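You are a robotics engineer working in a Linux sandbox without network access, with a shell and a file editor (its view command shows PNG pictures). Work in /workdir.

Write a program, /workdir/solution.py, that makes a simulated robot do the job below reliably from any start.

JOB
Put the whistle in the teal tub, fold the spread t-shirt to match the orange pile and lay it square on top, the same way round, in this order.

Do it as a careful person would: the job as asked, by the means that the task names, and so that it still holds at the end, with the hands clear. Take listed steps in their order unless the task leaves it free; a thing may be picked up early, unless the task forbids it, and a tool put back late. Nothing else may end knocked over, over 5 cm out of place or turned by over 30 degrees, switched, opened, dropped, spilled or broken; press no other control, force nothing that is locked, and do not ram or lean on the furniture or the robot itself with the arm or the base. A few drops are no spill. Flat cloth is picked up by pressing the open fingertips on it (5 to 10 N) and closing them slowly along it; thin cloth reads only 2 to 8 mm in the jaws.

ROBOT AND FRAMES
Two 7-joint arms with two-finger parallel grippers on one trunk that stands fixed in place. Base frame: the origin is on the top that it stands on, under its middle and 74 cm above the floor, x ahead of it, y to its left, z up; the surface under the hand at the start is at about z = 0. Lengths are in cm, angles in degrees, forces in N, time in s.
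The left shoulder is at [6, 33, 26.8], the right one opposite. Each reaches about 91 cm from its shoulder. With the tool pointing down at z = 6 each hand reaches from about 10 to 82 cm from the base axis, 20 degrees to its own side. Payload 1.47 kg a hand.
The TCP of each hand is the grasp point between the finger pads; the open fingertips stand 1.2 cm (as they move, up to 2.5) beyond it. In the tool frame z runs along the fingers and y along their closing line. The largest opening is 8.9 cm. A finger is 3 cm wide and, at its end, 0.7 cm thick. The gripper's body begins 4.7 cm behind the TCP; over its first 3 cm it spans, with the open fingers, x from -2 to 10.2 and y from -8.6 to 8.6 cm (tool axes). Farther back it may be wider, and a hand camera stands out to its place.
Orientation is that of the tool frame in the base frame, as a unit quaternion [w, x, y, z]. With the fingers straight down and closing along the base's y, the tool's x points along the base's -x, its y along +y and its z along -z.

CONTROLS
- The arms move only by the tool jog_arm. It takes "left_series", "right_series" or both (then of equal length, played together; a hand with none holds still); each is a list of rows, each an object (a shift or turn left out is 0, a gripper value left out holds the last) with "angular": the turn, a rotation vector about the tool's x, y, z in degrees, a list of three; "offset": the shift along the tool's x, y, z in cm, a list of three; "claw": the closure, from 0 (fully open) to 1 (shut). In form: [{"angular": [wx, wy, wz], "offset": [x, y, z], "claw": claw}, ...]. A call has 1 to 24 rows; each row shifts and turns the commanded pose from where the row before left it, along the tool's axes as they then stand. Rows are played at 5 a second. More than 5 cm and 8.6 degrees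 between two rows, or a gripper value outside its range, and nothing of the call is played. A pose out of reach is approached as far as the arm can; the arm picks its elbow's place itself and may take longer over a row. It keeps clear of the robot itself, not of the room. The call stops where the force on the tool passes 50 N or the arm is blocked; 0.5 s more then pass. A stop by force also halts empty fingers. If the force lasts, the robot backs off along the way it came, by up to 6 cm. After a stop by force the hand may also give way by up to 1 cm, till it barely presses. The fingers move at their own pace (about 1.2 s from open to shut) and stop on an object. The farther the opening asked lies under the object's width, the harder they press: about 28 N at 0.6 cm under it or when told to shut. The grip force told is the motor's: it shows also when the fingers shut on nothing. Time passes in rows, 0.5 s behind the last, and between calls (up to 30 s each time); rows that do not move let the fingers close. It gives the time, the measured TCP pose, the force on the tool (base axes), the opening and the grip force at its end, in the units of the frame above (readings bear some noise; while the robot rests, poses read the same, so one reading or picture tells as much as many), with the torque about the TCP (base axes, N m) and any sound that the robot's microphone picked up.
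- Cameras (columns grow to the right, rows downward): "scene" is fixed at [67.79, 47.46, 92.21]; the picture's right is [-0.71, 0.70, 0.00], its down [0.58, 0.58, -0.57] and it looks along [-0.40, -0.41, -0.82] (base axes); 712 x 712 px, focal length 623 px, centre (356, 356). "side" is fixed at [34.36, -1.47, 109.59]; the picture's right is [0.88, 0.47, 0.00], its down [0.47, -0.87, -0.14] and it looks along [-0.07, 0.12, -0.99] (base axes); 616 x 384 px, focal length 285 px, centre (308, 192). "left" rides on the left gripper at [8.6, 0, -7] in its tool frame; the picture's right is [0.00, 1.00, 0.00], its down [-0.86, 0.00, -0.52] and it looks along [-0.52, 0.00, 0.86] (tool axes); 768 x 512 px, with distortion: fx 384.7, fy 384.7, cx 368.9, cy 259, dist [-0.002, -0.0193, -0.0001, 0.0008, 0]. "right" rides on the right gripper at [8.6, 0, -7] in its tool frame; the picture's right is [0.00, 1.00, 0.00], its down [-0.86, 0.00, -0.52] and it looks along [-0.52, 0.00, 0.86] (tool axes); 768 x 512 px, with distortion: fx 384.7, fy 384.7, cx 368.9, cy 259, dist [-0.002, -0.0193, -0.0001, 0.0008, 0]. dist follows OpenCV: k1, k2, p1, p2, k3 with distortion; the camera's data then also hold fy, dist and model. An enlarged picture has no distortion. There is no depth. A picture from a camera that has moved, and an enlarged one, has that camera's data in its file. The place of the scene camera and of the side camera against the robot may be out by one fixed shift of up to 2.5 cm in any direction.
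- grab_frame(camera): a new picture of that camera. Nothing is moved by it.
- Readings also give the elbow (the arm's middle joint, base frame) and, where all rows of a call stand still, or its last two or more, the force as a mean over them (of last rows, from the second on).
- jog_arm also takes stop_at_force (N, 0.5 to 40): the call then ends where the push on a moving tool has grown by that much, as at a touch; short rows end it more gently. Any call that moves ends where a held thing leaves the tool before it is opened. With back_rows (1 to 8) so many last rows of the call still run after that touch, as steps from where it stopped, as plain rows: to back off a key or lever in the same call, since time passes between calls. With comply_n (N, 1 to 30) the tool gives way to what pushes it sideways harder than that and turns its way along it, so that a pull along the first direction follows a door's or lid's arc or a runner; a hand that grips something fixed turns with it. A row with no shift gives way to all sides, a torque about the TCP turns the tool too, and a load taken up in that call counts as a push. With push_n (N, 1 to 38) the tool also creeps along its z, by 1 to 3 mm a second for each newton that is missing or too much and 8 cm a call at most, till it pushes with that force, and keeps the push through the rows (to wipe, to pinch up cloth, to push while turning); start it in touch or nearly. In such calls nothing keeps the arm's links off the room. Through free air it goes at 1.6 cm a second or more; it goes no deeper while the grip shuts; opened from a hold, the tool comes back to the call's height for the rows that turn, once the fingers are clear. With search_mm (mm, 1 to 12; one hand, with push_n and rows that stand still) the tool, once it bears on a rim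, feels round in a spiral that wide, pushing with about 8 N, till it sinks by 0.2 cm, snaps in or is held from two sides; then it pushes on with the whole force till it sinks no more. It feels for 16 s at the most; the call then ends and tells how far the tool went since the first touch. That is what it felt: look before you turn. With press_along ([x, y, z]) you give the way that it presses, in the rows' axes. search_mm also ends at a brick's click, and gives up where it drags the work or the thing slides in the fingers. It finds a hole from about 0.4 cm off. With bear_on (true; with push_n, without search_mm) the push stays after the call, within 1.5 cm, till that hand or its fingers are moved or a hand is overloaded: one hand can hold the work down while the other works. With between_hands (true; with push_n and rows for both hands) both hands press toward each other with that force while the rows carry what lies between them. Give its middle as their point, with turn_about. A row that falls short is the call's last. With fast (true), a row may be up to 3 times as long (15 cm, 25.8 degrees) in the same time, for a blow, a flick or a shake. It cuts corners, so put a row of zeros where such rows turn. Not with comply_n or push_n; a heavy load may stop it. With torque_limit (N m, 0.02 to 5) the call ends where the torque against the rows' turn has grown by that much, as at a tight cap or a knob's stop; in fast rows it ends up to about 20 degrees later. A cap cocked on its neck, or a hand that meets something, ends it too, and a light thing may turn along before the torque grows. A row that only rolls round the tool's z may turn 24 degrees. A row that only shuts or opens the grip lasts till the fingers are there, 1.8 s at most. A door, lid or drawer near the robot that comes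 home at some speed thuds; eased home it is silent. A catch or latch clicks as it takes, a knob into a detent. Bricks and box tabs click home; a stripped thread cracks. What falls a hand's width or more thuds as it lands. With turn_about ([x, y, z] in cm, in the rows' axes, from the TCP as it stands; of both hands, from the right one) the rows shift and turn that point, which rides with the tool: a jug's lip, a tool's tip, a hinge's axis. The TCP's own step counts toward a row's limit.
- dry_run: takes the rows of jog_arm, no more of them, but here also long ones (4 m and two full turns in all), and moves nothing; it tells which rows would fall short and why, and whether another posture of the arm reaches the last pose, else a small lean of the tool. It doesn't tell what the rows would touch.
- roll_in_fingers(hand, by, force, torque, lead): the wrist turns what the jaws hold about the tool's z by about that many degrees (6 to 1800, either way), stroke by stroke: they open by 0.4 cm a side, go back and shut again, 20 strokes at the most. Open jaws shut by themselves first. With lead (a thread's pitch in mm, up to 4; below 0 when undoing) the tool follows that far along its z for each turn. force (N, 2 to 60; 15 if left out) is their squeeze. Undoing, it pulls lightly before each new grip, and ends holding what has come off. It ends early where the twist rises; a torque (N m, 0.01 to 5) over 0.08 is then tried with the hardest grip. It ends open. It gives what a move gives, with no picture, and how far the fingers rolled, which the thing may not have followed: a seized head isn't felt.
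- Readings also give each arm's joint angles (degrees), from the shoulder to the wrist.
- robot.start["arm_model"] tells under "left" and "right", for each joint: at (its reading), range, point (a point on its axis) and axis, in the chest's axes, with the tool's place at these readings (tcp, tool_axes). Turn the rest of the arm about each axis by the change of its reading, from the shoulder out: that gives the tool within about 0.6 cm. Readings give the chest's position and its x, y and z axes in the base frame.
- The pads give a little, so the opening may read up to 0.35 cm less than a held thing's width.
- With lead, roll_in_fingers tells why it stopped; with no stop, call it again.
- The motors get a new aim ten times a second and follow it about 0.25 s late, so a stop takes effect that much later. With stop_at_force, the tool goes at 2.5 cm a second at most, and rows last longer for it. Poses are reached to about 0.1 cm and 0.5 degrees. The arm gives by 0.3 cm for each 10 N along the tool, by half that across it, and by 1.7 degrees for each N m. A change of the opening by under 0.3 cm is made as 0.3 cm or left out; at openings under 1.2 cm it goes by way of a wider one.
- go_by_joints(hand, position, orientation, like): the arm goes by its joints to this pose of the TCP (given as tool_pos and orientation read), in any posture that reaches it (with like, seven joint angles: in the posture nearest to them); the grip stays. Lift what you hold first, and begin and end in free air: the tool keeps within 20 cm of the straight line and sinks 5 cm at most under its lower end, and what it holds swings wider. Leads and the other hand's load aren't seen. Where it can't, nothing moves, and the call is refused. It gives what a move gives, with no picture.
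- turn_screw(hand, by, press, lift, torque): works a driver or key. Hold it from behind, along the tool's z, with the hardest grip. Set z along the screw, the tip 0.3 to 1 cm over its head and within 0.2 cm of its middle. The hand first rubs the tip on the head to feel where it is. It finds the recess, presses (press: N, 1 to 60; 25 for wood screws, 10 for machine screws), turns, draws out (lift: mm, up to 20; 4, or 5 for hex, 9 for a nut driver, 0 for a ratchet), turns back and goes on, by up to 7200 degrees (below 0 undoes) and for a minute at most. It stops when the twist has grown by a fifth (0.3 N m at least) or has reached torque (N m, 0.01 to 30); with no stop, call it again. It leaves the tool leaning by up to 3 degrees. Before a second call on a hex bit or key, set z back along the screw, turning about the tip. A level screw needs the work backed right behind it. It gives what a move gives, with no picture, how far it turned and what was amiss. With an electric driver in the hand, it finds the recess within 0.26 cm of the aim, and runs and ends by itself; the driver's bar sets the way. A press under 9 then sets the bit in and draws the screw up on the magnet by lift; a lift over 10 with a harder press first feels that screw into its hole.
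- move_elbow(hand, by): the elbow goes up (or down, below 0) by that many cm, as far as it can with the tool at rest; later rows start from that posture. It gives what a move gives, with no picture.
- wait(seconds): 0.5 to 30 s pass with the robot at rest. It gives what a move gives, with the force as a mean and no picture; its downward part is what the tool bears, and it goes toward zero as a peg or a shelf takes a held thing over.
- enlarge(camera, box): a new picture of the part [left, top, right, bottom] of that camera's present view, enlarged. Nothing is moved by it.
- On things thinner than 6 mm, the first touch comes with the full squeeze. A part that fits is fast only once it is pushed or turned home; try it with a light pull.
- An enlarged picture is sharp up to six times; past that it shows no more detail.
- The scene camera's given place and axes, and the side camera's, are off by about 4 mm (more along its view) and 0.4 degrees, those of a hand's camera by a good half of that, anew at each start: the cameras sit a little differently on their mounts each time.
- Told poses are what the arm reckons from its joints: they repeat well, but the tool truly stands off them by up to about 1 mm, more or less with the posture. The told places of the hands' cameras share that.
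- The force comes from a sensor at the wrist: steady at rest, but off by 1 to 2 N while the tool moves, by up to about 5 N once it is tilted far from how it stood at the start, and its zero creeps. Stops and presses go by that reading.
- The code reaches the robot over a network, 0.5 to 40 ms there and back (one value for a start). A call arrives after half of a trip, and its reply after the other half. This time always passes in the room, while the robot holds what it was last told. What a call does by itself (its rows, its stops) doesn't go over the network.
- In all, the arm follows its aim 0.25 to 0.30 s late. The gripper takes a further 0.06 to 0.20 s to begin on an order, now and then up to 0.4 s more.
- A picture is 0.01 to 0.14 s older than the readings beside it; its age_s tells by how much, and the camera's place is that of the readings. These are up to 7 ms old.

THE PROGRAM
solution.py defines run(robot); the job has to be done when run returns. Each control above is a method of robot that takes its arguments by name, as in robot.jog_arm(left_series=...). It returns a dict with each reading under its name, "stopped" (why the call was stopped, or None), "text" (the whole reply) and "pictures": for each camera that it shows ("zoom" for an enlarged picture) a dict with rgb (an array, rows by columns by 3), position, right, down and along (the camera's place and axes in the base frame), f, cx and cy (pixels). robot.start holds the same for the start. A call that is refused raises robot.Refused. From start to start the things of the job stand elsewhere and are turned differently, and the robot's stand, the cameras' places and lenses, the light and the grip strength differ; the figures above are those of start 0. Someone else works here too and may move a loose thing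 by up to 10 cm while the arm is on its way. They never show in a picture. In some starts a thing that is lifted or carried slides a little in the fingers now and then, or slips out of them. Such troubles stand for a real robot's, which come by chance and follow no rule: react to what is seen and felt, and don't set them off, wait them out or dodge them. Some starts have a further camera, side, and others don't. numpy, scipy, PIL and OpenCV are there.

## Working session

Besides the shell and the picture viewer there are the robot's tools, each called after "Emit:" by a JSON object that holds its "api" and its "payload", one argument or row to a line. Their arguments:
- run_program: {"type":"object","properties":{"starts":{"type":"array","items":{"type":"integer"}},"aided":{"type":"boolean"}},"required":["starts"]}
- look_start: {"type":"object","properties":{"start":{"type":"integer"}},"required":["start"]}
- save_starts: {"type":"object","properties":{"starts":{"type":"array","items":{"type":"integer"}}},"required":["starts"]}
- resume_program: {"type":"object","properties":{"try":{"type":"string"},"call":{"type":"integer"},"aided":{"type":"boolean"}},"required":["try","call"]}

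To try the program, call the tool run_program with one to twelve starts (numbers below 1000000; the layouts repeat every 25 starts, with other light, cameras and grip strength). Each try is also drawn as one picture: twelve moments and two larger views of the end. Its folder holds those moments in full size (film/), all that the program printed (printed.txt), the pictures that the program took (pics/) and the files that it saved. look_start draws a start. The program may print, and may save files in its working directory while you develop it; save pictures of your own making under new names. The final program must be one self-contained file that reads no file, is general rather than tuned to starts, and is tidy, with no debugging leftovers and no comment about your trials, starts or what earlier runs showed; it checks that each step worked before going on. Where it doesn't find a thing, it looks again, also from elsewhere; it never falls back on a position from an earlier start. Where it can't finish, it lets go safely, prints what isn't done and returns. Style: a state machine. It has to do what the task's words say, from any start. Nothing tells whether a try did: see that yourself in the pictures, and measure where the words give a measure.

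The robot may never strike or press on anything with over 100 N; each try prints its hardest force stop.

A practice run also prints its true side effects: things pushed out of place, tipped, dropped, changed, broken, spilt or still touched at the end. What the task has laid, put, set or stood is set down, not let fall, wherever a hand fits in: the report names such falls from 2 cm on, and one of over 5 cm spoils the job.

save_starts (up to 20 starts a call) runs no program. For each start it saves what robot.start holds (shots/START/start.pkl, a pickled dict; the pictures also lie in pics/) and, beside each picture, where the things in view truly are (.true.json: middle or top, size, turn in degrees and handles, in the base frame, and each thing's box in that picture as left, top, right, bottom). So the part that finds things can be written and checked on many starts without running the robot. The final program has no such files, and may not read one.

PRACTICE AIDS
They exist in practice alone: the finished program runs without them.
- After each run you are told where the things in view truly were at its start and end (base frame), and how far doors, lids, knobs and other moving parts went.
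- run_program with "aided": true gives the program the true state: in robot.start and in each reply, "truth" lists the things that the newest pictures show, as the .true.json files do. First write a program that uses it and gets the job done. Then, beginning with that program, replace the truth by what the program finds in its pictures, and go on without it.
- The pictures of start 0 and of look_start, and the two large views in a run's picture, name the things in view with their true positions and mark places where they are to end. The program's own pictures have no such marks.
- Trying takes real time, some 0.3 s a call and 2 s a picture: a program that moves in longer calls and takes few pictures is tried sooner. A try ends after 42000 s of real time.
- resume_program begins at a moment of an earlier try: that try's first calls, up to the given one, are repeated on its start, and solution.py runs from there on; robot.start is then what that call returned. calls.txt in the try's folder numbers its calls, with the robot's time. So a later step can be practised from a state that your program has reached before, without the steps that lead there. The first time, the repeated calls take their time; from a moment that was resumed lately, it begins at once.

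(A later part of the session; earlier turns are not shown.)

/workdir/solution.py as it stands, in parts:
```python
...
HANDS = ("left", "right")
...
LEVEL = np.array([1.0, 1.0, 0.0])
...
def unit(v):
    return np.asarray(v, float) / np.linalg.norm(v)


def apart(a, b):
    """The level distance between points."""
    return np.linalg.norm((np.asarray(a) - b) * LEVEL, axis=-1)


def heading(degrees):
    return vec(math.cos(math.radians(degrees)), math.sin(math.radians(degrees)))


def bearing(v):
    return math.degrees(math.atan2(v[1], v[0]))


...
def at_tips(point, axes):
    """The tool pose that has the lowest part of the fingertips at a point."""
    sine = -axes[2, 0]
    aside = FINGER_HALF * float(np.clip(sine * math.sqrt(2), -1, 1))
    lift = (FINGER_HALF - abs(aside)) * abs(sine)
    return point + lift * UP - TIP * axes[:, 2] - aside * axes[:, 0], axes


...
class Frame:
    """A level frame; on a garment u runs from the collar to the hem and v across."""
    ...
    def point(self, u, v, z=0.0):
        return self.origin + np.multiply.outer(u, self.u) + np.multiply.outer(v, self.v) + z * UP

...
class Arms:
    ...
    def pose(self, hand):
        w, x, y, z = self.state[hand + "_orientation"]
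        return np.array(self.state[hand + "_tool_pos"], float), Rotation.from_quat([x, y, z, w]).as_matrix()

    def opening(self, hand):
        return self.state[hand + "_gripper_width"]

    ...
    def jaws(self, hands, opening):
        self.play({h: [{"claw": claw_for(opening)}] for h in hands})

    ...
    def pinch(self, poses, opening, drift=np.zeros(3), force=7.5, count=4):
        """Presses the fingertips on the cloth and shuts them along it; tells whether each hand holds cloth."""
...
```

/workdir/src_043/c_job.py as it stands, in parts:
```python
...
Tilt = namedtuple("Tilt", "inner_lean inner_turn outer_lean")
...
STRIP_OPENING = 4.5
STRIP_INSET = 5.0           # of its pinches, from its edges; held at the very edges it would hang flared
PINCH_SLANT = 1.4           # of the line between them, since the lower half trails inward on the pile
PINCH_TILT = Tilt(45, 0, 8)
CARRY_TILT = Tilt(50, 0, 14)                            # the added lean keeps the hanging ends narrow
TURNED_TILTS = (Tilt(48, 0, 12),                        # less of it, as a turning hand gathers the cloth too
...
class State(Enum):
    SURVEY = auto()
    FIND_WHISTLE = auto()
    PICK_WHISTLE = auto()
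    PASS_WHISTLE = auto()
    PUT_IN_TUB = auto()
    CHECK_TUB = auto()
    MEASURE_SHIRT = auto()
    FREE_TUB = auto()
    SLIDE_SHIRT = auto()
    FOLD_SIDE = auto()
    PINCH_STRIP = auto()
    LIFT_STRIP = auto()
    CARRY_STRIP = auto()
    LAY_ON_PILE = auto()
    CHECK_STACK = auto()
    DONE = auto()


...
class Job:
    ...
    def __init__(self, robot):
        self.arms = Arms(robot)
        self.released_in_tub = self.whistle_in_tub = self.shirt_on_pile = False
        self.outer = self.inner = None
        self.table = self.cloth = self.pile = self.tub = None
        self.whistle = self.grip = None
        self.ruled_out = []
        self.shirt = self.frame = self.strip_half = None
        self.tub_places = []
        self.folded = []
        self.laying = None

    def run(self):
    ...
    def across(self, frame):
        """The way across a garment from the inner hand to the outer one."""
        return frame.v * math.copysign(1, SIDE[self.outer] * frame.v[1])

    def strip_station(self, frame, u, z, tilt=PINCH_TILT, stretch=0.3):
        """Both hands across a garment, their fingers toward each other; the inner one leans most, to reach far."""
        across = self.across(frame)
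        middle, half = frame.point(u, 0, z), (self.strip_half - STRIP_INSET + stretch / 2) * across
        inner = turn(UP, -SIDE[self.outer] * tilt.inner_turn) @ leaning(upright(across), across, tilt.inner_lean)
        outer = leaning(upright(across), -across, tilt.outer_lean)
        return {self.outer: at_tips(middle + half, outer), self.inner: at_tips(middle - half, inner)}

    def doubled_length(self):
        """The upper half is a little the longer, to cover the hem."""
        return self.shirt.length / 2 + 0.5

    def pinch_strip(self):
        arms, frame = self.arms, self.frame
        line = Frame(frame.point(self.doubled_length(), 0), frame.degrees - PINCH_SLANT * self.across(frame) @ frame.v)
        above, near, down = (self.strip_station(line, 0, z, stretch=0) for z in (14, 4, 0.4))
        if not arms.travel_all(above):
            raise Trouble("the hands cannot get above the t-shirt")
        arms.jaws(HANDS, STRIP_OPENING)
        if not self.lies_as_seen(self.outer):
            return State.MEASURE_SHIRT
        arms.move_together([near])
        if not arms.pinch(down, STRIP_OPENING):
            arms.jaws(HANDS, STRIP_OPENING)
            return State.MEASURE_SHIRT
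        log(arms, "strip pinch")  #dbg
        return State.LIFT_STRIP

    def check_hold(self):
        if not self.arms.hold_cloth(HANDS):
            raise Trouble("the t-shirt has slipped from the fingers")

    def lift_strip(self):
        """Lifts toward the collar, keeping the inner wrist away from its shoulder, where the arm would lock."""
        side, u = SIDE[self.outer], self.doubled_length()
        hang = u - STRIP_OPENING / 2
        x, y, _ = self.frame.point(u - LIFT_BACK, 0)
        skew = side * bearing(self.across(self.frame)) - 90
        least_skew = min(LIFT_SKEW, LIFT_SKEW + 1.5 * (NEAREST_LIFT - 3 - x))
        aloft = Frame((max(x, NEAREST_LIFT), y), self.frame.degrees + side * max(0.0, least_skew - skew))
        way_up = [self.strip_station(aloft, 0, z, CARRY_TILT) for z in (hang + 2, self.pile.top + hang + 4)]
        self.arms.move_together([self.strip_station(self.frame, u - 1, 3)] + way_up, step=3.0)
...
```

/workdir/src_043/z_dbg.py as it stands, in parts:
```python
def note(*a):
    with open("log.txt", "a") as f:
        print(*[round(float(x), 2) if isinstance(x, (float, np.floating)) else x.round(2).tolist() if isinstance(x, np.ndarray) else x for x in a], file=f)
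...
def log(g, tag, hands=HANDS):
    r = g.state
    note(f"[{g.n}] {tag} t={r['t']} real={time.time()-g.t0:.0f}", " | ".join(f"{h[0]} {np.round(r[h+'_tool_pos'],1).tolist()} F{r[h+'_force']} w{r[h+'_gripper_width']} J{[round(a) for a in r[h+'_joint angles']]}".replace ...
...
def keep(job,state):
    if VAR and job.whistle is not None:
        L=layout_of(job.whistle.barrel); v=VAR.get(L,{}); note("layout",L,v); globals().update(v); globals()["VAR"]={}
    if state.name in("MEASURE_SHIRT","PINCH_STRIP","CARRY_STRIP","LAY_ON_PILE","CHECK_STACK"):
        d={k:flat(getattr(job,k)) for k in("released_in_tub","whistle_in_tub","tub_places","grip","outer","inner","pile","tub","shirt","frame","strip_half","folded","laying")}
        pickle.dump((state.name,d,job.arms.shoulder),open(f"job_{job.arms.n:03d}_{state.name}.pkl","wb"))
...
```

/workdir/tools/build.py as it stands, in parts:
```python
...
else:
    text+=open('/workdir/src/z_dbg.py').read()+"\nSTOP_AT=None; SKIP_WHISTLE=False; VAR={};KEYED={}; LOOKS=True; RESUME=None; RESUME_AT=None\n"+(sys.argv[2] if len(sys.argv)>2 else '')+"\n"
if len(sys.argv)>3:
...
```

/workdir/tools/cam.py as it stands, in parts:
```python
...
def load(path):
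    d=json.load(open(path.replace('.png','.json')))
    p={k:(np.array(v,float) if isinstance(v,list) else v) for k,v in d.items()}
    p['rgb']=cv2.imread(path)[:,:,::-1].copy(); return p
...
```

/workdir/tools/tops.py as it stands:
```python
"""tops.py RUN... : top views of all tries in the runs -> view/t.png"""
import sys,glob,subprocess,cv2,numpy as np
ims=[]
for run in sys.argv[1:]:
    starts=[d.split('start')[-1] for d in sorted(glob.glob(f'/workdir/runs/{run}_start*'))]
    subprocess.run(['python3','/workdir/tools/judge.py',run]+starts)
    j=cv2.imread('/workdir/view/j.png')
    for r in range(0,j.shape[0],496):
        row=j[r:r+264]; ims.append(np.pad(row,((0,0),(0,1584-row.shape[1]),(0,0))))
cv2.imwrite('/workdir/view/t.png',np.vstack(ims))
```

```bash
cd /workdir; python3 - <<'E'
p='src/c_job.py'; s=open(p).read()
def rep(a,b):
    global s
    assert s.count(a)==1,(a,s.count(a)); s=s.replace(a,b)
rep('''PINCH_TILT = Tilt(45, 0, 8)
''','''THIN_PINCH = 0.52           # jaws that read less hold the body alone, without the side that lies under it
FIRM_PRESS = 10.0           # with which they pinch again
PINCH_TILT = Tilt(45, 0, 8)
''')
rep('''    PINCH_STRIP = auto()
''','''    PINCH_STRIP = auto()
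    DEEPEN_PINCH = auto()
''')
rep('''        self.folded = []
        self.laying = None
''','''        self.folded = []
        self.insets = self.laying = None
''')
rep('''        middle, half = frame.point(u, 0, z), (self.strip_half - STRIP_INSET + stretch / 2) * across
''','''        middle = frame.point(u, 0, z)
        half = {h: (self.strip_half - self.insets[h] + stretch / 2) * across for h in HANDS}
''')
rep('''        return {self.outer: at_tips(middle + half, outer), self.inner: at_tips(middle - half, inner)}
''','''        return {self.outer: at_tips(middle + half[self.outer], outer),
                self.inner: at_tips(middle - half[self.inner], inner)}
''')
rep('''    def pinch_strip(self):
        arms, frame = self.arms, self.frame
        line = Frame(frame.point(self.doubled_length(), 0), frame.degrees - PINCH_SLANT * self.across(frame) @ frame.v)
        above, near, down = (self.strip_station(line, 0, z, stretch=0) for z in (14, 4, 0.4))
''','''    def pinch_stations(self):
        """Both hands above, near and on the line where the strip is doubled."""
        frame = self.frame
        line = Frame(frame.point(self.doubled_length(), 0), frame.degrees - PINCH_SLANT * self.across(frame) @ frame.v)
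        return [self.strip_station(line, 0, z, stretch=0) for z in (14, 4, 0.4)]

    def pinch_strip(self):
        arms = self.arms
        self.insets = dict.fromkeys(HANDS, STRIP_INSET)
        above, near, down = self.pinch_stations()
''')
rep('''        log(arms, "strip pinch")  #dbg
        return State.LIFT_STRIP
''','''        log(arms, "strip pinch")  #dbg
        return State.DEEPEN_PINCH

    def deepen_pinch(self):
        """A hand that has missed the side under the body pinches again: harder, then also nearer to the edge."""
        arms = self.arms
        for hand, inset in product(HANDS, (STRIP_INSET, STRIP_INSET - 1)):
            if arms.opening(hand) < THIN_PINCH:
                self.insets[hand] = inset
                arms.jaws([hand], STRIP_OPENING)
                if not arms.pinch({hand: self.pinch_stations()[-1][hand]}, STRIP_OPENING, force=FIRM_PRESS):
                    arms.jaws(HANDS, STRIP_OPENING)
                    return State.MEASURE_SHIRT
                log(arms, f"again {inset}", [hand])  #dbg
        return State.LIFT_STRIP
''')
open(p,'w').write(s)
p='src/z_dbg.py'; s=open(p).read()
rep('"folded","laying")}','"folded","laying","insets")}')
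open(p,'w').write(s)
E
python3 tools/build.py final; cp solution.py final_045.py; cp -r src src_045; awk 'length>120' solution.py; cat tools/build.py; ls runs/014_start409/job_*; head -c 600 runs/044_start897/solution.py | head -5; grep -n "^TRY\|^THIN\|^LOOKS\|^RESUME_AT\|^STOP_AT" runs/044_start897/solution.py | cut -c1-200
```

```text
1309 lines
"""build.py final | build.py dbg 'python config text'"""
import sys,re
parts=[open(f'/workdir/src/{n}.py').read() for n in ('a_motion','b_sight','c_job')]
text=''.join(parts)
if sys.argv[1]=='final':
    text=''.join(l for l in text.splitlines(True) if not l.rstrip().endswith('#dbg'))
else:
    text+=open('/workdir/src/z_dbg.py').read()+"\nSTOP_AT=None; SKIP_WHISTLE=False; VAR={};KEYED={}; LOOKS=True; RESUME=None; RESUME_AT=None\n"+(sys.argv[2] if len(sys.argv)>2 else '')+"\n"
if len(sys.argv)>3:
    import base64
    text+="RESUME=%r\n"%base64.b64encode(open(sys.argv[3],'rb').read()).decode()
compile(text,'solution.py','exec')
open('/workdir/solution.py','w').write(text)
print(len(text.splitlines()),'lines')
runs/014_start409/job_030_MEASURE_SHIRT.pkl
runs/014_start409/job_052_MEASURE_SHIRT.pkl
runs/014_start409/job_069_MEASURE_SHIRT.pkl
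runs/014_start409/job_084_MEASURE_SHIRT.pkl
runs/014_start409/job_089_PINCH_STRIP.pkl
runs/014_start409/job_100_CARRY_STRIP.pkl
runs/014_start409/job_103_LAY_ON_PILE.pkl
runs/014_start409/job_109_CHECK_STACK.pkl
"""Puts the whistle in the teal tub, then folds the spread t-shirt and lays it on the pile.

Everything is found with the hands' cameras. Both hands pinch a long fold line and lift it, so that the
side and its sleeve swing under the body. With both sides under, they pinch the strip across its middle;
it hangs doubled, is laid on the pile and is drawn square by the outer hand, the one on the pile's side.
1393:STOP_AT=None; SKIP_WHISTLE=False; VAR={};KEYED={}; LOOKS=True; RESUME=None; RESUME_AT=None
1420:THIN=0.52;TRY=[(0,4.5,10.0),(1.5,4.5,10.0),(1.5,6.0,10.0)]
```

```bash
cd /workdir; ls runs | tail -3; cmp solution.py final_045.py && echo same; grep -n "DEEPEN\|insets" src/c_job.py
```

```text
043_start899
043_start916
044_start897
same
64:    DEEPEN_PINCH = auto()
101:        self.insets = self.laying = None
551:        half = {h: (self.strip_half - self.insets[h] + stretch / 2) * across for h in HANDS}
569:        self.insets = dict.fromkeys(HANDS, STRIP_INSET)
581:        return State.DEEPEN_PINCH
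588:                self.insets[hand] = inset
```

```bash
cd /workdir
cat > exp/thin2.py <<'E'
_restore=restore
def restore(job,state):
    _restore(job,state); g=job.arms; tips={}
    job.insets=dict.fromkeys(HANDS,STRIP_INSET)
    for h in HANDS:
        p,a=g.pose(h); tips[h]=p-at_tips(np.zeros(3),a)[0]
    job.strip_half=apart(*tips.values())/2+STRIP_INSET
    across=unit((tips[job.outer]-tips[job.inner])*LEVEL); deg=bearing(across)-90
    mid=(tips["left"]+tips["right"])/2
    job.frame=Frame(mid-job.doubled_length()*heading(deg+PINCH_SLANT),deg+PINCH_SLANT)
    note("strip_half",job.strip_half,"tips",tips["left"],tips["right"],deg); log(g,"as pinched")
    return State.DEEPEN_PINCH
E
python3 tools/build.py dbg "$(cat exp/thin2.py)" runs/014_start409/job_100_CARRY_STRIP.pkl; python3 - <<'E'
import pickle
n,d,s=pickle.load(open('/workdir/runs/014_start409/job_100_CARRY_STRIP.pkl','rb'))
print(d.keys(), d['pile'].keys(), d['shirt'].keys(), d['folded'], d['outer'], d['pile']['frame'])
n,d,s=pickle.load(open('/workdir/runs/015_start522/job_098_CARRY_STRIP.pkl','rb'))
print(d.keys(), d['pile'].keys(), d['shirt'].keys(), d['folded'])
E
```

```text
1430 lines
dict_keys(['released_in_tub', 'whistle_in_tub', 'tub_drawn', 'held', 'outer', 'inner', 'pile', 'tub', 'shirt', 'frame', 'strip_half', 'folded', 'laying']) dict_keys(['__c', 'height', 'top', 'outline', 'frame', 'length', 'width', 'middle']) dict_keys(['__c', 'frame', 'length', 'half_body', 'half_span', 'top_edge']) [-1.0, 1.0] left {'__c': 'Frame', 'origin': array([33.67004773, 44.80386885,  0.        ]), 'degrees': np.float64(1.2891018209871667), 'u': array([0.99974691, 0.02249717, 0.        ]), 'v': array([-0.02249717,  0.99974691,  0.        ])}
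dict_keys(['released_in_tub', 'whistle_in_tub', 'tub_drawn', 'grip', 'outer', 'inner', 'pile', 'tub', 'shirt', 'frame', 'strip_half', 'folded', 'laying']) dict_keys(['__c', 'height', 'top', 'outline', 'frame', 'length', 'width', 'middle']) dict_keys(['__c', 'frame', 'length', 'half_body', 'half_span', 'top_edge']) [-1.0, 1.0]
```

Emit:
{"api": "resume_program", "payload": {
  "try": "043_start859",
  "call": 101
}}

```text
start 859: the program ran to its end; ended at 172 s after 24 calls; force stops 0; side effects: none; picture: runs/045_start859/film.png
truly, at the start (base frame, cm): whistle middle [31.8, -31.1, 0.9], turned 133.0 degrees; teal tub top [22.6, 34.9, 0.4], turned 90.0 degrees; orange t-shirt middle [30.0, 2.1, 0.2], its own corners (two of the hem, then the upper outer ends) [[56.4, -15.5, 0.2], [55.5, 21.0, 0.3], [16.7, 29.1, 0.9], [18.0, -25.7, 0.3]], the middle of its top edge [7.6, 1.5, 0.2], 100% lying open; folded orange t-shirt middle [45.5, 45.3, 3.1], turned 91.0 degrees; folded orange t-shirt middle [44.7, 44.8, 1.0], turned 89.0 degrees; teal tub middle [22.6, 34.9, 2.0], turned 90.0 degrees
truly, at the end (base frame, cm): whistle middle [23.4, 37.2, 1.3], turned -129.0 degrees; teal tub top [23.5, 37.1, 0.4], turned 99.0 degrees; orange t-shirt middle [46.1, 45.3, 5.3], its own corners (two of the hem, then the upper outer ends) [[34.4, 38.0, 5.2], [34.2, 51.5, 4.9], [41.4, 41.2, 5.3], [40.1, 46.4, 4.8]], the middle of its top edge [34.0, 45.5, 4.4], 28% lying open; folded orange t-shirt middle [45.6, 45.3, 3.1], turned 91.0 degrees; folded orange t-shirt middle [44.7, 44.8, 1.0], turned 89.0 degrees; teal tub middle [23.5, 37.1, 2.0], turned 99.0 degrees
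```

```bash
cd /workdir; cp final_045.py solution.py; cut -c1-260 runs/045_start859/log.txt; cat runs/045_start859/printed.txt; python3 tools/meas.py 045; python3 tools/tops.py 045
```

```text
strip_half 10.17 tips [31.8, 3.04, 0.29] [31.78, -7.29, 0.27] -0.15
[0] as pinched t=138.3 real=0 l [31.8,3.1,3.0] F[-1.7,-0.9,7.0] w0.73 J[16,8,31,150,4,17,133] | r [31.8,-8.0,3.1] F[-0.2,-0.6,5.3] w0.57 J[121,-51,-98,164,47,-9,-125]
[0] DEEPEN_PINCH t=138.3 real=0 l [31.8,3.1,3.0] F[-1.7,-0.9,7.0] w0.73 J[16,8,31,150,4,17,133] | r [31.8,-8.0,3.1] F[-0.2,-0.6,5.3] w0.57 J[121,-51,-98,164,47,-9,-125]
[0] LIFT_STRIP t=138.3 real=0 l [31.8,3.1,3.0] F[-1.7,-0.9,7.0] w0.73 J[16,8,31,150,4,17,133] | r [31.8,-8.0,3.1] F[-0.2,-0.6,5.3] w0.57 J[121,-51,-98,164,47,-9,-125]
[1] CARRY_STRIP t=141.1 real=72 l [24.9,3.1,33.0] F[0.0,-0.9,-0.3] w0.68 J[19,-40,25,134,26,73,135] | r [27.2,-8.5,33.2] F[-0.1,1.1,-1.1] w0.57 J[56,-54,-27,154,28,56,-76]
laying 6.0 (Tilt(inner_lean=50, inner_turn=0, outer_lean=14), Tilt(inner_lean=50, inner_turn=0, outer_lean=14)) [0.87, 0.48, 0.0]
[4] LAY_ON_PILE t=145.3 real=164 l [25.7,49.5,33.3] F[-0.3,-1.1,-0.3] w0.68 J[14,-52,-39,130,-16,98,78] | r [26.1,37.8,33.4] F[-0.4,0.8,-0.5] w0.57 J[83,24,-12,90,48,26,-54]
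[5] laid t=149.3 real=262 l [50.3,48.2,8.5] F[-0.6,-1.0,0.7] w0.68 J[100,-29,-120,122,-16,49,79] | r [50.7,36.4,8.5] F[-0.8,0.6,0.7] w0.57 J[55,66,-3,54,65,34,-85]
[13] CHECK_STACK t=157.3 real=464 l [55.6,53.7,23.2] F[-0.4,0.0,0.2] w2.21 J[104,-30,-120,93,-12,76,77] | r [50.7,28.8,19.8] F[-0.5,0.0,0.2] w2.16 J[53,41,-6,78,66,38,-88]
stack 2.8 1.08 0.98 -2.14 0.38
859 max 23.5 mid 22.6 fold 20.0 len 25.9 | in 2.2 out -0.1 near 0.8 far 0.7 |  6.0 
045 mean [23.53 22.61 20.01 25.87  2.17 -0.14  0.81  0.66] max [23.5 22.6 20.  25.9  2.2 -0.1  0.8  0.7]
```

View /workdir/view/t.png

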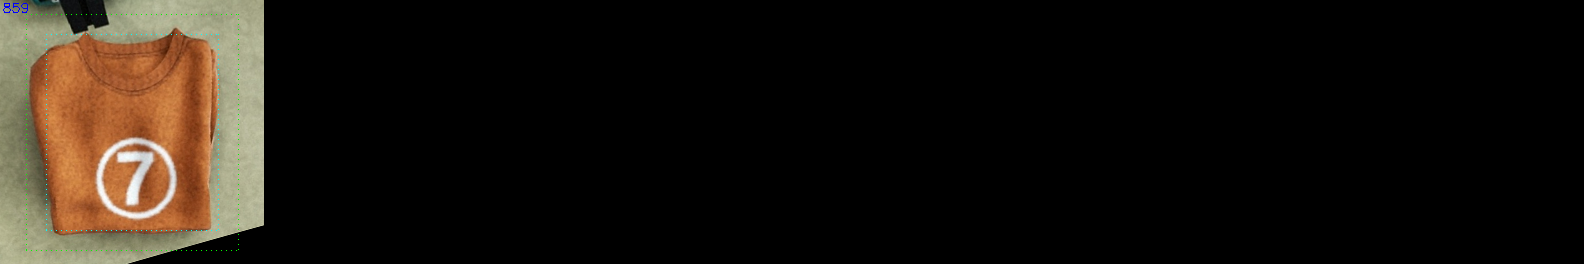

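```bash
cd /workdir
ls runs/043_start859/pics | tail -12; python3 tools/build.py dbg "$(cat exp/thin2.py)
THIN_PINCH=0.6" runs/014_start409/job_100_CARRY_STRIP.pkl
```

```text
110_left.json
110_left.png
111_right.json
111_right.png
116_left.json
116_left.png
126_left.json
126_left.png
139_left.json
139_left.png
141_left.json
141_left.png
1431 lines
```

Emit:
{"api": "resume_program", "payload": {
  "try": "043_start859",
  "call": 101
}}

```text
start 859: the program ran to its end; ended at 180 s after 30 calls; force stops 0; side effects: none; picture: runs/046_start859/film.png
truly, at the start (base frame, cm): whistle middle [31.8, -31.1, 0.9], turned 133.0 degrees; teal tub top [22.6, 34.9, 0.4], turned 90.0 degrees; orange t-shirt middle [30.0, 2.1, 0.2], its own corners (two of the hem, then the upper outer ends) [[56.4, -15.5, 0.2], [55.5, 21.0, 0.3], [16.7, 29.1, 0.9], [18.0, -25.7, 0.3]], the middle of its top edge [7.6, 1.5, 0.2], 100% lying open; folded orange t-shirt middle [45.5, 45.3, 3.1], turned 91.0 degrees; folded orange t-shirt middle [44.7, 44.8, 1.0], turned 89.0 degrees; teal tub middle [22.6, 34.9, 2.0], turned 90.0 degrees
truly, at the end (base frame, cm): whistle middle [23.4, 37.2, 1.3], turned -129.0 degrees; teal tub top [23.5, 37.1, 0.4], turned 99.0 degrees; orange t-shirt middle [46.2, 45.4, 5.3], its own corners (two of the hem, then the upper outer ends) [[35.0, 37.5, 5.1], [33.9, 51.0, 4.7], [42.3, 40.9, 5.2], [41.2, 47.9, 4.6]], the middle of its top edge [33.9, 45.7, 4.4], 28% lying open; folded orange t-shirt middle [45.6, 45.3, 3.1], turned 91.0 degrees; folded orange t-shirt middle [44.7, 44.8, 1.0], turned 89.0 degrees; teal tub middle [23.5, 37.1, 2.0], turned 99.0 degrees
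```

```bash
cd /workdir; cp final_045.py solution.py; cut -c1-260 runs/046_start859/log.txt; cat runs/046_start859/printed.txt; python3 tools/meas.py 046; python3 tools/tops.py 045 046; python3 - <<'E'
import cv2,numpy as np
d='/workdir/runs/043_start859/pics/'
ims=[cv2.imread(d+n) for n in ('110_left.png','111_right.png','116_left.png','126_left.png')]
cv2.imwrite('/workdir/view/a.png',np.vstack([np.hstack(ims[:2]),np.hstack(ims[2:])]))
E
```

```text
strip_half 10.17 tips [31.8, 3.04, 0.29] [31.78, -7.29, 0.27] -0.15
[0] as pinched t=138.3 real=0 l [31.8,3.1,3.0] F[-1.7,-0.9,7.0] w0.73 J[16,8,31,150,4,17,133] | r [31.8,-8.0,3.1] F[-0.2,-0.6,5.3] w0.57 J[121,-51,-98,164,47,-9,-125]
[0] DEEPEN_PINCH t=138.3 real=0 l [31.8,3.1,3.0] F[-1.7,-0.9,7.0] w0.73 J[16,8,31,150,4,17,133] | r [31.8,-8.0,3.1] F[-0.2,-0.6,5.3] w0.57 J[121,-51,-98,164,47,-9,-125]
     press {'right': (np.float64(1.0), 3.21)}
     press {'right': (np.float64(6.2), 3.07)}
     press {'right': (np.float64(9.5), 3.03)}
[6] again 5.0 t=146.6 real=324 r [31.8,-8.0,3.1] F[0.0,-1.0,9.6] w0.6 J[120,-52,-98,164,46,-10,-124]
[6] LIFT_STRIP t=146.6 real=324 l [31.8,3.1,3.0] F[-1.8,-0.8,7.0] w0.73 J[16,8,31,150,4,17,133] | r [31.8,-8.0,3.1] F[0.0,-1.0,9.6] w0.6 J[120,-52,-98,164,46,-10,-124]
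[7] CARRY_STRIP t=149.4 real=406 l [24.9,3.1,33.0] F[-0.3,-0.6,-0.2] w0.68 J[19,-40,25,134,25,73,135] | r [27.1,-8.5,33.0] F[-0.3,0.2,-0.2] w0.6 J[57,-54,-28,154,27,56,-76]
laying 6.0 (Tilt(inner_lean=50, inner_turn=0, outer_lean=14), Tilt(inner_lean=50, inner_turn=0, outer_lean=14)) [0.87, 0.48, 0.0]
[10] LAY_ON_PILE t=153.6 real=549 l [25.8,49.4,33.2] F[-0.4,-0.4,-0.3] w0.68 J[14,-52,-39,129,-16,98,78] | r [25.9,37.8,33.3] F[-0.7,0.4,-0.5] w0.6 J[85,24,-15,89,50,26,-55]
[11] laid t=158.4 real=731 l [50.3,48.4,8.5] F[-0.6,-1.0,0.4] w0.68 J[100,-29,-120,122,-16,49,79] | r [50.7,36.3,8.5] F[-0.7,0.8,0.0] w0.6 J[55,66,-5,54,66,34,-85]
[19] CHECK_STACK t=165.6 real=998 l [55.6,53.6,23.2] F[-0.3,-0.1,0.0] w2.21 J[104,-29,-120,94,-12,75,77] | r [50.8,28.8,20.0] F[-0.7,-0.1,-0.1] w2.21 J[54,41,-8,78,66,39,-88]
stack 2.8 1.07 1.29 -1.35 -0.07
859 max 22.4 mid 21.6 fold 19.7 len 26.2 | in 1.4 out -0.5 near 0.8 far 1.0 |  6.0 
046 mean [22.35 21.61 19.71 26.18  1.36 -0.51  0.8   0.98] max [22.4 21.6 19.7 26.2  1.4 -0.5  0.8  1. ]
```

View /workdir/view/a.png

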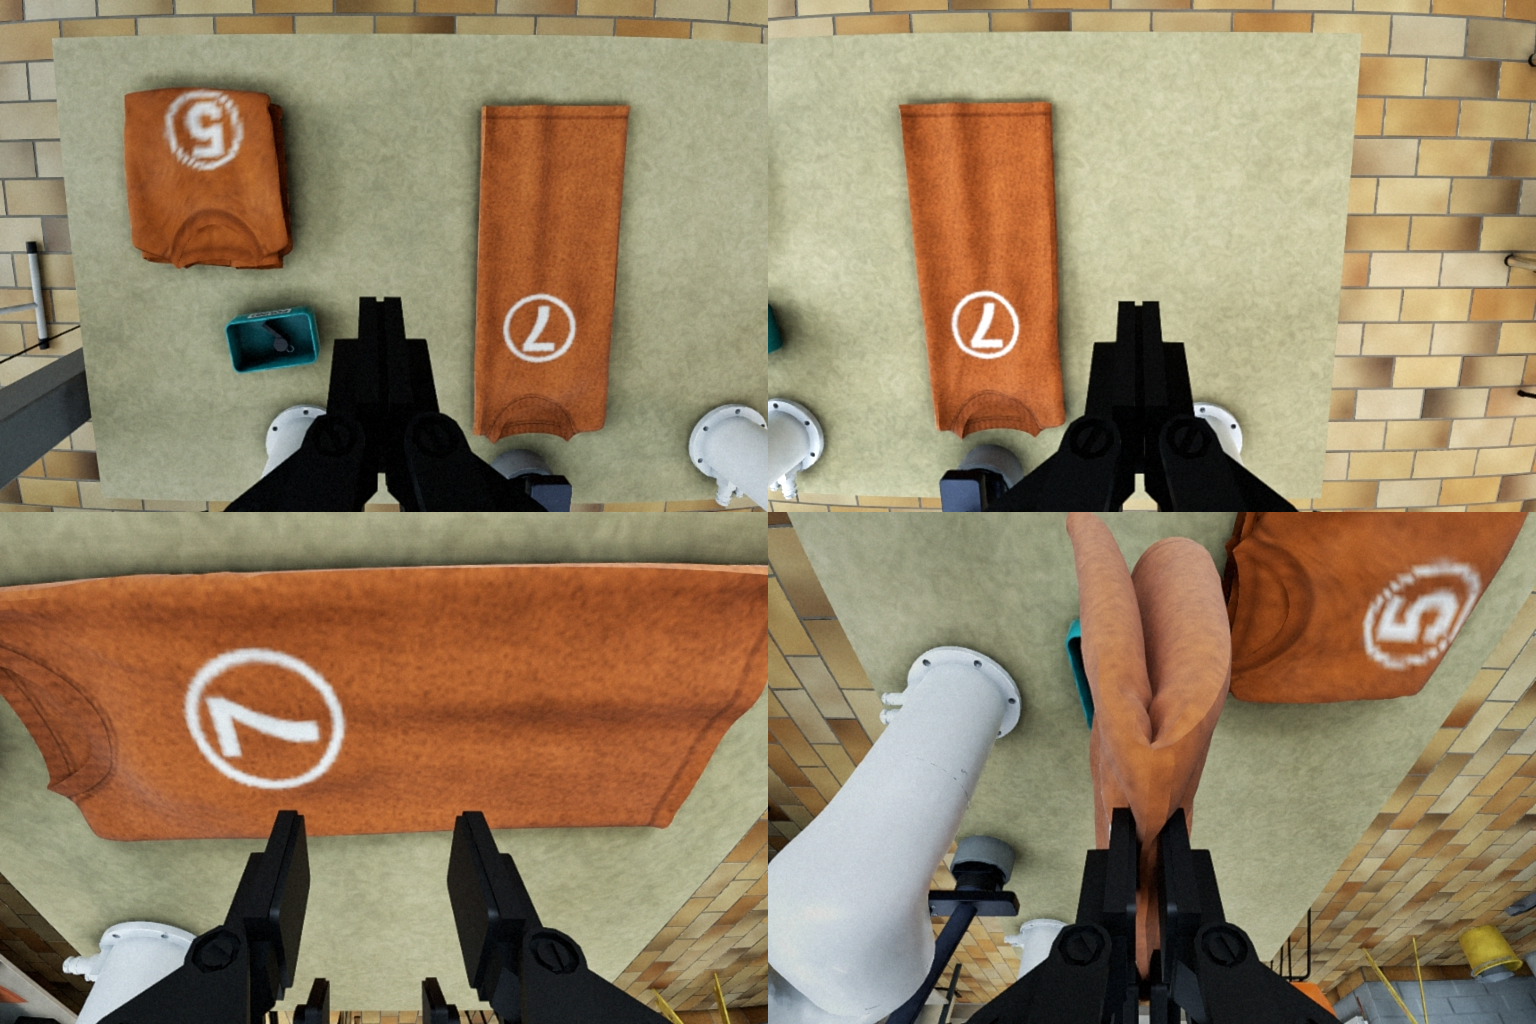

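```bash
cd /workdir; python3 - <<'E'
p='src/c_job.py'; s=open(p).read()
def rep(a,b):
    global s
    assert s.count(a)==1,(a,s.count(a)); s=s.replace(a,b)
rep('''THIN_PINCH = 0.52           # jaws that read less hold the body alone, without the side that lies under it
FIRM_PRESS = 10.0           # with which they pinch again
''','''THIN_PINCH = (0.6, 0.52)    # jaws that read less hold little, or nothing, of the side that lies under the body
FIRM_PRESS = 10.0           # with which they pinch again
''')
rep('''        for hand, inset in product(HANDS, (STRIP_INSET, STRIP_INSET - 1)):
            if arms.opening(hand) < THIN_PINCH:
                self.insets[hand] = inset
''','''        for hand, (nearer, thin) in product(HANDS, enumerate(THIN_PINCH)):
            if arms.opening(hand) < thin:
                self.insets[hand] = STRIP_INSET - nearer
''')
rep('f"again {inset}"','f"again {nearer}"')
open(p,'w').write(s)
E
python3 tools/build.py final; cp solution.py final_047.py; rm -rf src_047; cp -r src src_047; awk 'length>120' solution.py; python3 -m pyflakes solution.py 2>/dev/null
```

```text
1309 lines
```

Emit:
{"api": "run_program", "payload": {
  "starts": [875,877,881,882,884,885,887,918,920,922,924,941]
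}}

```text
start 875: the program ran to its end; ended at 140 s after 94 calls; force stops 0; side effects: none; picture: runs/047_start875/film.png
truly, at the start (base frame, cm): whistle middle [51.2, -26.0, 0.9], turned -80.0 degrees; teal tub top [22.6, 46.7, 0.4], turned 73.0 degrees; orange t-shirt middle [31.9, 0.7, 0.2], its own corners (two of the hem, then the upper outer ends) [[60.1, -13.8, 0.2], [55.1, 22.3, 0.3], [15.6, 26.1, 0.3], [23.1, -28.2, 0.3]], the middle of its top edge [9.7, -2.4, 0.2], 100% lying open; folded orange t-shirt middle [45.5, 45.3, 3.1], turned 91.0 degrees; folded orange t-shirt middle [44.7, 44.8, 1.0], turned 89.0 degrees; teal tub middle [22.6, 46.7, 2.0], turned 73.0 degrees
truly, at the end (base frame, cm): whistle middle [21.8, 46.2, 1.3], turned 72.0 degrees; teal tub top [22.5, 46.8, 0.4], turned 73.0 degrees; orange t-shirt middle [46.2, 45.2, 5.5], its own corners (two of the hem, then the upper outer ends) [[33.8, 39.9, 4.9], [34.5, 49.1, 5.0], [42.5, 40.8, 5.4], [41.1, 45.8, 4.7]], the middle of its top edge [34.2, 45.0, 4.7], 26% lying open; folded orange t-shirt middle [45.5, 45.3, 3.1], turned 91.0 degrees; folded orange t-shirt middle [44.7, 44.8, 1.0], turned 89.0 degrees; teal tub middle [22.5, 46.8, 2.0], turned 73.0 degrees

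start 877: the program ran to its end; ended at 162 s after 110 calls; force stops 0; side effects: none; picture: runs/047_start877/film.png
truly, at the start (base frame, cm): whistle middle [22.9, -32.4, 0.9], turned -12.0 degrees; teal tub top [21.4, 35.6, 0.4], turned 76.0 degrees; orange t-shirt middle [34.1, 0.9, 0.2], its own corners (two of the hem, then the upper outer ends) [[61.3, -15.5, 0.2], [58.7, 20.9, 0.3], [19.5, 27.4, 0.3], [23.3, -27.3, 0.3]], the middle of its top edge [11.7, -0.6, 0.2], 100% lying open; folded orange t-shirt middle [45.5, 45.3, 3.1], turned 91.0 degrees; folded orange t-shirt middle [44.7, 44.8, 1.0], turned 89.0 degrees; teal tub middle [21.4, 35.6, 2.0], turned 76.0 degrees
truly, at the end (base frame, cm): whistle middle [20.3, 35.8, 1.3], turned 81.0 degrees; teal tub top [21.2, 35.7, 0.4], turned 76.0 degrees; orange t-shirt middle [45.7, 46.0, 5.6], its own corners (two of the hem, then the upper outer ends) [[34.0, 40.1, 4.4], [35.0, 49.2, 4.9], [39.6, 41.1, 6.6], [40.4, 44.5, 5.1]], the middle of its top edge [33.8, 46.5, 4.3], 27% lying open; folded orange t-shirt middle [45.6, 45.3, 3.1], turned 91.0 degrees; folded orange t-shirt middle [44.7, 44.8, 1.0], turned 89.0 degrees; teal tub middle [21.2, 35.7, 2.0], turned 76.0 degrees

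start 881: the program ran to its end; ended at 162 s after 111 calls; force stops 0; side effects: none; picture: runs/047_start881/film.png
truly, at the start (base frame, cm): whistle middle [40.4, -38.8, 0.9], turned -112.0 degrees; teal tub top [18.1, 48.2, 0.4], turned 126.0 degrees; orange t-shirt middle [30.1, -4.0, 0.2], its own corners (two of the hem, then the upper outer ends) [[57.3, -20.4, 0.2], [54.7, 16.0, 0.3], [15.5, 22.5, 0.3], [19.4, -32.2, 0.3]], the middle of its top edge [7.8, -5.5, 0.2], 100% lying open; folded orange t-shirt middle [45.5, 45.3, 3.1], turned 91.0 degrees; folded orange t-shirt middle [44.7, 44.8, 1.0], turned 89.0 degrees; teal tub middle [18.1, 48.2, 2.0], turned 126.0 degrees
truly, at the end (base frame, cm): whistle middle [16.7, 48.2, 1.3], turned -44.0 degrees; teal tub top [18.0, 48.1, 0.4], turned 126.0 degrees; orange t-shirt middle [46.1, 45.8, 5.4], its own corners (two of the hem, then the upper outer ends) [[34.8, 41.4, 4.7], [34.3, 50.9, 4.6], [41.9, 44.9, 4.9], [42.2, 49.4, 5.2]], the middle of its top edge [33.8, 45.3, 4.3], 27% lying open; folded orange t-shirt middle [45.6, 45.3, 3.1], turned 91.0 degrees; folded orange t-shirt middle [44.7, 44.8, 1.0], turned 89.0 degrees; teal tub middle [18.0, 48.1, 2.0], turned 126.0 degrees

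start 882: the program ran to its end; ended at 143 s after 94 calls; force stops 0; side effects: none; picture: runs/047_start882/film.png
truly, at the start (base frame, cm): whistle middle [39.6, -29.3, 0.9], turned -129.0 degrees; teal tub top [19.0, 48.1, 0.4], turned 108.0 degrees; orange t-shirt middle [32.6, 6.3, 0.2], its own corners (two of the hem, then the upper outer ends) [[60.1, -9.5, 0.2], [56.8, 26.8, 0.3], [17.5, 32.5, 0.3], [22.5, -22.2, 0.3]], the middle of its top edge [10.3, 4.3, 0.2], 100% lying open; folded orange t-shirt middle [45.5, 55.3, 3.1], turned 91.0 degrees; teal tub middle [19.0, 48.1, 2.0], turned 108.0 degrees; folded orange t-shirt middle [44.7, 54.8, 1.0], turned 89.0 degrees
truly, at the end (base frame, cm): whistle middle [18.9, 47.3, 1.3], turned 98.0 degrees; teal tub top [19.0, 48.1, 0.4], turned 108.0 degrees; orange t-shirt middle [46.4, 55.7, 5.5], its own corners (two of the hem, then the upper outer ends) [[34.8, 50.2, 4.9], [35.8, 60.3, 5.1], [40.3, 51.1, 5.8], [42.1, 54.7, 4.7]], the middle of its top edge [34.5, 55.2, 4.4], 27% lying open; folded orange t-shirt middle [45.5, 55.3, 3.1], turned 91.0 degrees; folded orange t-shirt middle [44.7, 54.8, 1.0], turned 89.0 degrees; teal tub middle [19.0, 48.1, 2.0], turned 108.0 degrees

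start 884: the program ran to its end; ended at 200 s after 140 calls; force stops 0; side effects: none; picture: runs/047_start884/film.png
truly, at the start (base frame, cm): whistle middle [31.8, -31.1, 0.9], turned 133.0 degrees; teal tub top [22.6, 34.9, 0.4], turned 90.0 degrees; orange t-shirt middle [30.0, 2.1, 0.2], its own corners (two of the hem, then the upper outer ends) [[56.4, -15.5, 0.2], [55.5, 21.0, 0.3], [16.7, 29.1, 0.9], [18.0, -25.7, 0.3]], the middle of its top edge [7.6, 1.5, 0.2], 100% lying open; folded orange t-shirt middle [45.5, 45.3, 3.1], turned 91.0 degrees; teal tub middle [22.6, 34.9, 2.0], turned 90.0 degrees; folded orange t-shirt middle [44.7, 44.8, 1.0], turned 89.0 degrees
truly, at the end (base frame, cm): whistle middle [23.1, 37.5, 1.3], turned 169.0 degrees; teal tub top [23.0, 38.2, 0.4], turned 98.0 degrees; orange t-shirt middle [46.1, 45.2, 5.6], its own corners (two of the hem, then the upper outer ends) [[35.3, 41.3, 4.9], [34.4, 51.2, 4.8], [41.6, 40.6, 6.2], [40.8, 42.6, 5.4]], the middle of its top edge [34.3, 45.3, 4.3], 27% lying open; folded orange t-shirt middle [45.6, 45.3, 3.1], turned 91.0 degrees; folded orange t-shirt middle [44.7, 44.8, 1.0], turned 89.0 degrees; teal tub middle [23.0, 38.2, 2.0], turned 98.0 degrees

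start 885: the program ran to its end; ended at 146 s after 97 calls; force stops 0; side effects: none; picture: runs/047_start885/film.png
truly, at the start (base frame, cm): whistle middle [41.6, -30.4, 0.9], turned 39.0 degrees; teal tub top [25.0, 38.5, 0.4], turned 89.0 degrees; orange t-shirt middle [33.1, -4.4, 0.2], its own corners (two of the hem, then the upper outer ends) [[59.2, -22.5, 0.2], [59.0, 14.0, 0.3], [20.3, 23.0, 0.3], [20.6, -31.9, 0.3]], the middle of its top edge [10.7, -4.5, 0.2], 100% lying open; folded orange t-shirt middle [45.5, 45.3, 3.1], turned 91.0 degrees; teal tub middle [25.0, 38.5, 2.0], turned 89.0 degrees; folded orange t-shirt middle [44.7, 44.8, 1.0], turned 89.0 degrees
truly, at the end (base frame, cm): whistle middle [24.9, 39.1, 1.3], turned -147.0 degrees; teal tub top [25.0, 38.5, 0.4], turned 89.0 degrees; orange t-shirt middle [46.2, 46.1, 5.6], its own corners (two of the hem, then the upper outer ends) [[34.8, 42.1, 4.9], [35.4, 48.5, 5.3], [40.9, 42.2, 5.4], [41.8, 50.9, 6.8]], the middle of its top edge [34.2, 46.1, 4.6], 27% lying open; folded orange t-shirt middle [45.5, 45.3, 3.1], turned 91.0 degrees; folded orange t-shirt middle [44.7, 44.8, 1.0], turned 89.0 degrees; teal tub middle [25.0, 38.5, 2.0], turned 89.0 degrees

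start 887: the program ran to its end; ended at 167 s after 114 calls; force stops 0; side effects: none; picture: runs/047_start887/film.png
truly, at the start (base frame, cm): whistle middle [19.2, -30.1, 0.9], turned -56.0 degrees; teal tub top [19.5, 38.6, 0.4], turned 107.0 degrees; orange t-shirt middle [36.8, 1.6, 0.2], its own corners (two of the hem, then the upper outer ends) [[63.7, -15.3, 0.2], [61.8, 21.2, 0.3], [22.8, 28.4, 0.3], [25.5, -26.4, 0.3]], the middle of its top edge [14.4, 0.5, 0.2], 100% lying open; folded orange t-shirt middle [45.5, 45.3, 3.1], turned 91.0 degrees; folded orange t-shirt middle [44.7, 44.8, 1.0], turned 89.0 degrees; teal tub middle [19.5, 38.6, 2.0], turned 107.0 degrees
truly, at the end (base frame, cm): whistle middle [16.8, 38.1, 1.3], turned -58.0 degrees; teal tub top [19.0, 38.5, 0.4], turned 106.0 degrees; orange t-shirt middle [45.8, 44.9, 5.4], its own corners (two of the hem, then the upper outer ends) [[33.7, 38.7, 5.0], [34.7, 49.0, 5.1], [42.0, 39.6, 5.6], [39.7, 43.4, 4.8]], the middle of its top edge [33.9, 44.7, 4.6], 28% lying open; folded orange t-shirt middle [45.6, 45.3, 3.1], turned 91.0 degrees; folded orange t-shirt middle [44.7, 44.8, 1.0], turned 89.0 degrees; teal tub middle [19.0, 38.5, 2.0], turned 106.0 degrees

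start 918: the program ran to its end; ended at 140 s after 93 calls; force stops 0; side effects: none; picture: runs/047_start918/film.png
truly, at the start (base frame, cm): whistle middle [32.4, -18.5, 0.9], turned -122.0 degrees; teal tub top [15.7, 46.0, 0.4], turned 105.0 degrees; orange t-shirt middle [35.1, 9.0, 0.2], its own corners (two of the hem, then the upper outer ends) [[62.8, -6.5, 0.2], [59.1, 29.8, 0.3], [19.7, 35.0, 0.3], [25.3, -19.6, 0.3]], the middle of its top edge [12.8, 6.7, 0.2], 100% lying open; folded orange t-shirt middle [45.5, 55.3, 3.1], turned 91.0 degrees; folded orange t-shirt middle [44.7, 54.8, 1.0], turned 89.0 degrees; teal tub middle [15.7, 46.0, 2.0], turned 105.0 degrees
truly, at the end (base frame, cm): whistle middle [15.7, 45.1, 1.3], turned 34.0 degrees; teal tub top [15.7, 46.0, 0.4], turned 105.0 degrees; orange t-shirt middle [45.9, 55.7, 5.3], its own corners (two of the hem, then the upper outer ends) [[33.9, 49.4, 5.1], [34.8, 60.9, 5.1], [41.6, 50.4, 5.6], [40.3, 53.0, 5.1]], the middle of its top edge [34.0, 56.5, 4.6], 27% lying open; folded orange t-shirt middle [45.6, 55.3, 3.1], turned 91.0 degrees; folded orange t-shirt middle [44.7, 54.8, 1.0], turned 89.0 degrees; teal tub middle [15.7, 46.0, 2.0], turned 105.0 degrees

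start 920: the program ran to its end; ended at 144 s after 98 calls; force stops 0; side effects: none; picture: runs/047_start920/film.png
truly, at the start (base frame, cm): whistle middle [37.7, -31.5, 0.9], turned -43.0 degrees; teal tub top [21.6, 39.2, 0.4], turned 112.0 degrees; orange t-shirt middle [36.4, 2.0, 0.2], its own corners (two of the hem, then the upper outer ends) [[63.3, -14.7, 0.2], [61.3, 21.7, 0.3], [22.2, 28.7, 0.3], [25.3, -26.1, 0.3]], the middle of its top edge [14.0, 0.8, 0.2], 100% lying open; teal tub middle [21.6, 39.2, 2.0], turned 112.0 degrees; folded orange t-shirt middle [45.5, 45.3, 3.1], turned 91.0 degrees; folded orange t-shirt middle [44.7, 44.8, 1.0], turned 89.0 degrees
truly, at the end (base frame, cm): whistle middle [21.4, 39.3, 1.3], turned 30.0 degrees; teal tub top [21.7, 39.2, 0.4], turned 112.0 degrees; orange t-shirt middle [46.4, 45.9, 5.4], its own corners (two of the hem, then the upper outer ends) [[35.2, 43.3, 4.9], [34.8, 49.3, 5.0], [42.2, 41.4, 5.5], [41.2, 47.0, 5.4]], the middle of its top edge [34.2, 46.0, 4.7], 26% lying open; folded orange t-shirt middle [45.5, 45.3, 3.1], turned 91.0 degrees; folded orange t-shirt middle [44.7, 44.8, 1.0], turned 89.0 degrees; teal tub middle [21.7, 39.2, 2.0], turned 112.0 degrees

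start 922: the program ran to its end; ended at 171 s after 113 calls; force stops 0; side effects: none; picture: runs/047_start922/film.png
truly, at the start (base frame, cm): whistle middle [21.5, -28.8, 0.9], turned -116.0 degrees; teal tub top [21.0, 49.7, 0.4], turned 104.0 degrees; orange t-shirt middle [33.4, 5.7, 0.2], its own corners (two of the hem, then the upper outer ends) [[60.3, -11.2, 0.2], [58.4, 25.3, 0.3], [19.4, 32.5, 0.3], [22.1, -22.3, 0.3]], the middle of its top edge [11.0, 4.6, 0.2], 100% lying open; folded orange t-shirt middle [45.5, 55.3, 3.1], turned 91.0 degrees; folded orange t-shirt middle [44.7, 54.8, 1.0], turned 89.0 degrees; teal tub middle [21.0, 49.7, 2.0], turned 104.0 degrees
truly, at the end (base frame, cm): whistle middle [20.9, 49.2, 1.3], turned 99.0 degrees; teal tub top [21.1, 49.7, 0.4], turned 104.0 degrees; orange t-shirt middle [46.3, 55.2, 5.4], its own corners (two of the hem, then the upper outer ends) [[34.7, 50.0, 5.0], [34.3, 60.2, 4.8], [41.3, 50.3, 5.5], [41.5, 57.5, 4.8]], the middle of its top edge [34.4, 54.4, 4.7], 27% lying open; folded orange t-shirt middle [45.6, 55.3, 3.1], turned 91.0 degrees; folded orange t-shirt middle [44.7, 54.8, 1.0], turned 89.0 degrees; teal tub middle [21.1, 49.7, 2.0], turned 104.0 degrees

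start 924: the program ran to its end; ended at 166 s after 113 calls; force stops 0; side effects: none; picture: runs/047_start924/film.png
truly, at the start (base frame, cm): whistle middle [11.9, -18.5, 0.9], turned -73.0 degrees; teal tub top [13.7, 54.1, 0.4], turned 60.0 degrees; orange t-shirt middle [33.6, 9.0, 0.2], its own corners (two of the hem, then the upper outer ends) [[58.7, -10.3, 0.2], [60.3, 26.1, 0.3], [22.1, 37.0, 0.3], [19.7, -17.8, 0.3]], the middle of its top edge [11.2, 10.0, 0.2], 100% lying open; folded orange t-shirt middle [45.5, 55.3, 3.1], turned 91.0 degrees; folded orange t-shirt middle [44.7, 54.8, 1.0], turned 89.0 degrees; teal tub middle [13.7, 54.1, 2.0], turned 60.0 degrees
truly, at the end (base frame, cm): whistle middle [14.3, 54.2, 1.3], turned 74.0 degrees; teal tub top [13.8, 54.1, 0.4], turned 61.0 degrees; orange t-shirt middle [46.5, 55.9, 5.4], its own corners (two of the hem, then the upper outer ends) [[33.8, 48.2, 4.6], [35.4, 60.0, 5.2], [41.0, 51.4, 5.5], [43.0, 53.6, 4.8]], the middle of its top edge [34.9, 56.6, 4.8], 27% lying open; folded orange t-shirt middle [45.6, 55.3, 3.1], turned 91.0 degrees; folded orange t-shirt middle [44.7, 54.8, 1.0], turned 89.0 degrees; teal tub middle [13.8, 54.1, 2.0], turned 61.0 degrees

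start 941: the program ran to its end; ended at 168 s after 114 calls; force stops 0; side effects: none; picture: runs/047_start941/film.png
truly, at the start (base frame, cm): whistle middle [37.8, 27.3, 0.9], turned -135.0 degrees; teal tub top [39.6, -58.1, 0.4], turned -77.0 degrees; orange t-shirt middle [31.4, -6.7, 0.2], its own corners (two of the hem, then the upper outer ends) [[5.2, 11.1, 0.2], [5.7, -25.3, 0.3], [44.5, -33.9, 0.3], [43.7, 21.0, 0.3]], the middle of its top edge [53.8, -6.3, 0.2], 100% lying open; teal tub middle [39.6, -58.1, 2.0], turned -77.0 degrees; folded orange t-shirt middle [14.5, -55.3, 3.1], turned -89.0 degrees; folded orange t-shirt middle [15.3, -54.8, 1.0], turned -91.0 degrees
truly, at the end (base frame, cm): whistle middle [40.1, -58.8, 1.3], turned 117.0 degrees; teal tub top [39.6, -58.1, 0.4], turned -77.0 degrees; orange t-shirt middle [13.4, -54.5, 5.6], its own corners (two of the hem, then the upper outer ends) [[24.8, -50.2, 5.4], [24.8, -59.3, 4.5], [18.3, -50.5, 6.8], [17.6, -59.1, 4.7]], the middle of its top edge [24.7, -54.6, 5.0], 26% lying open; folded orange t-shirt middle [14.5, -55.3, 3.1], turned -89.0 degrees; folded orange t-shirt middle [15.3, -54.8, 1.0], turned -91.0 degrees
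```

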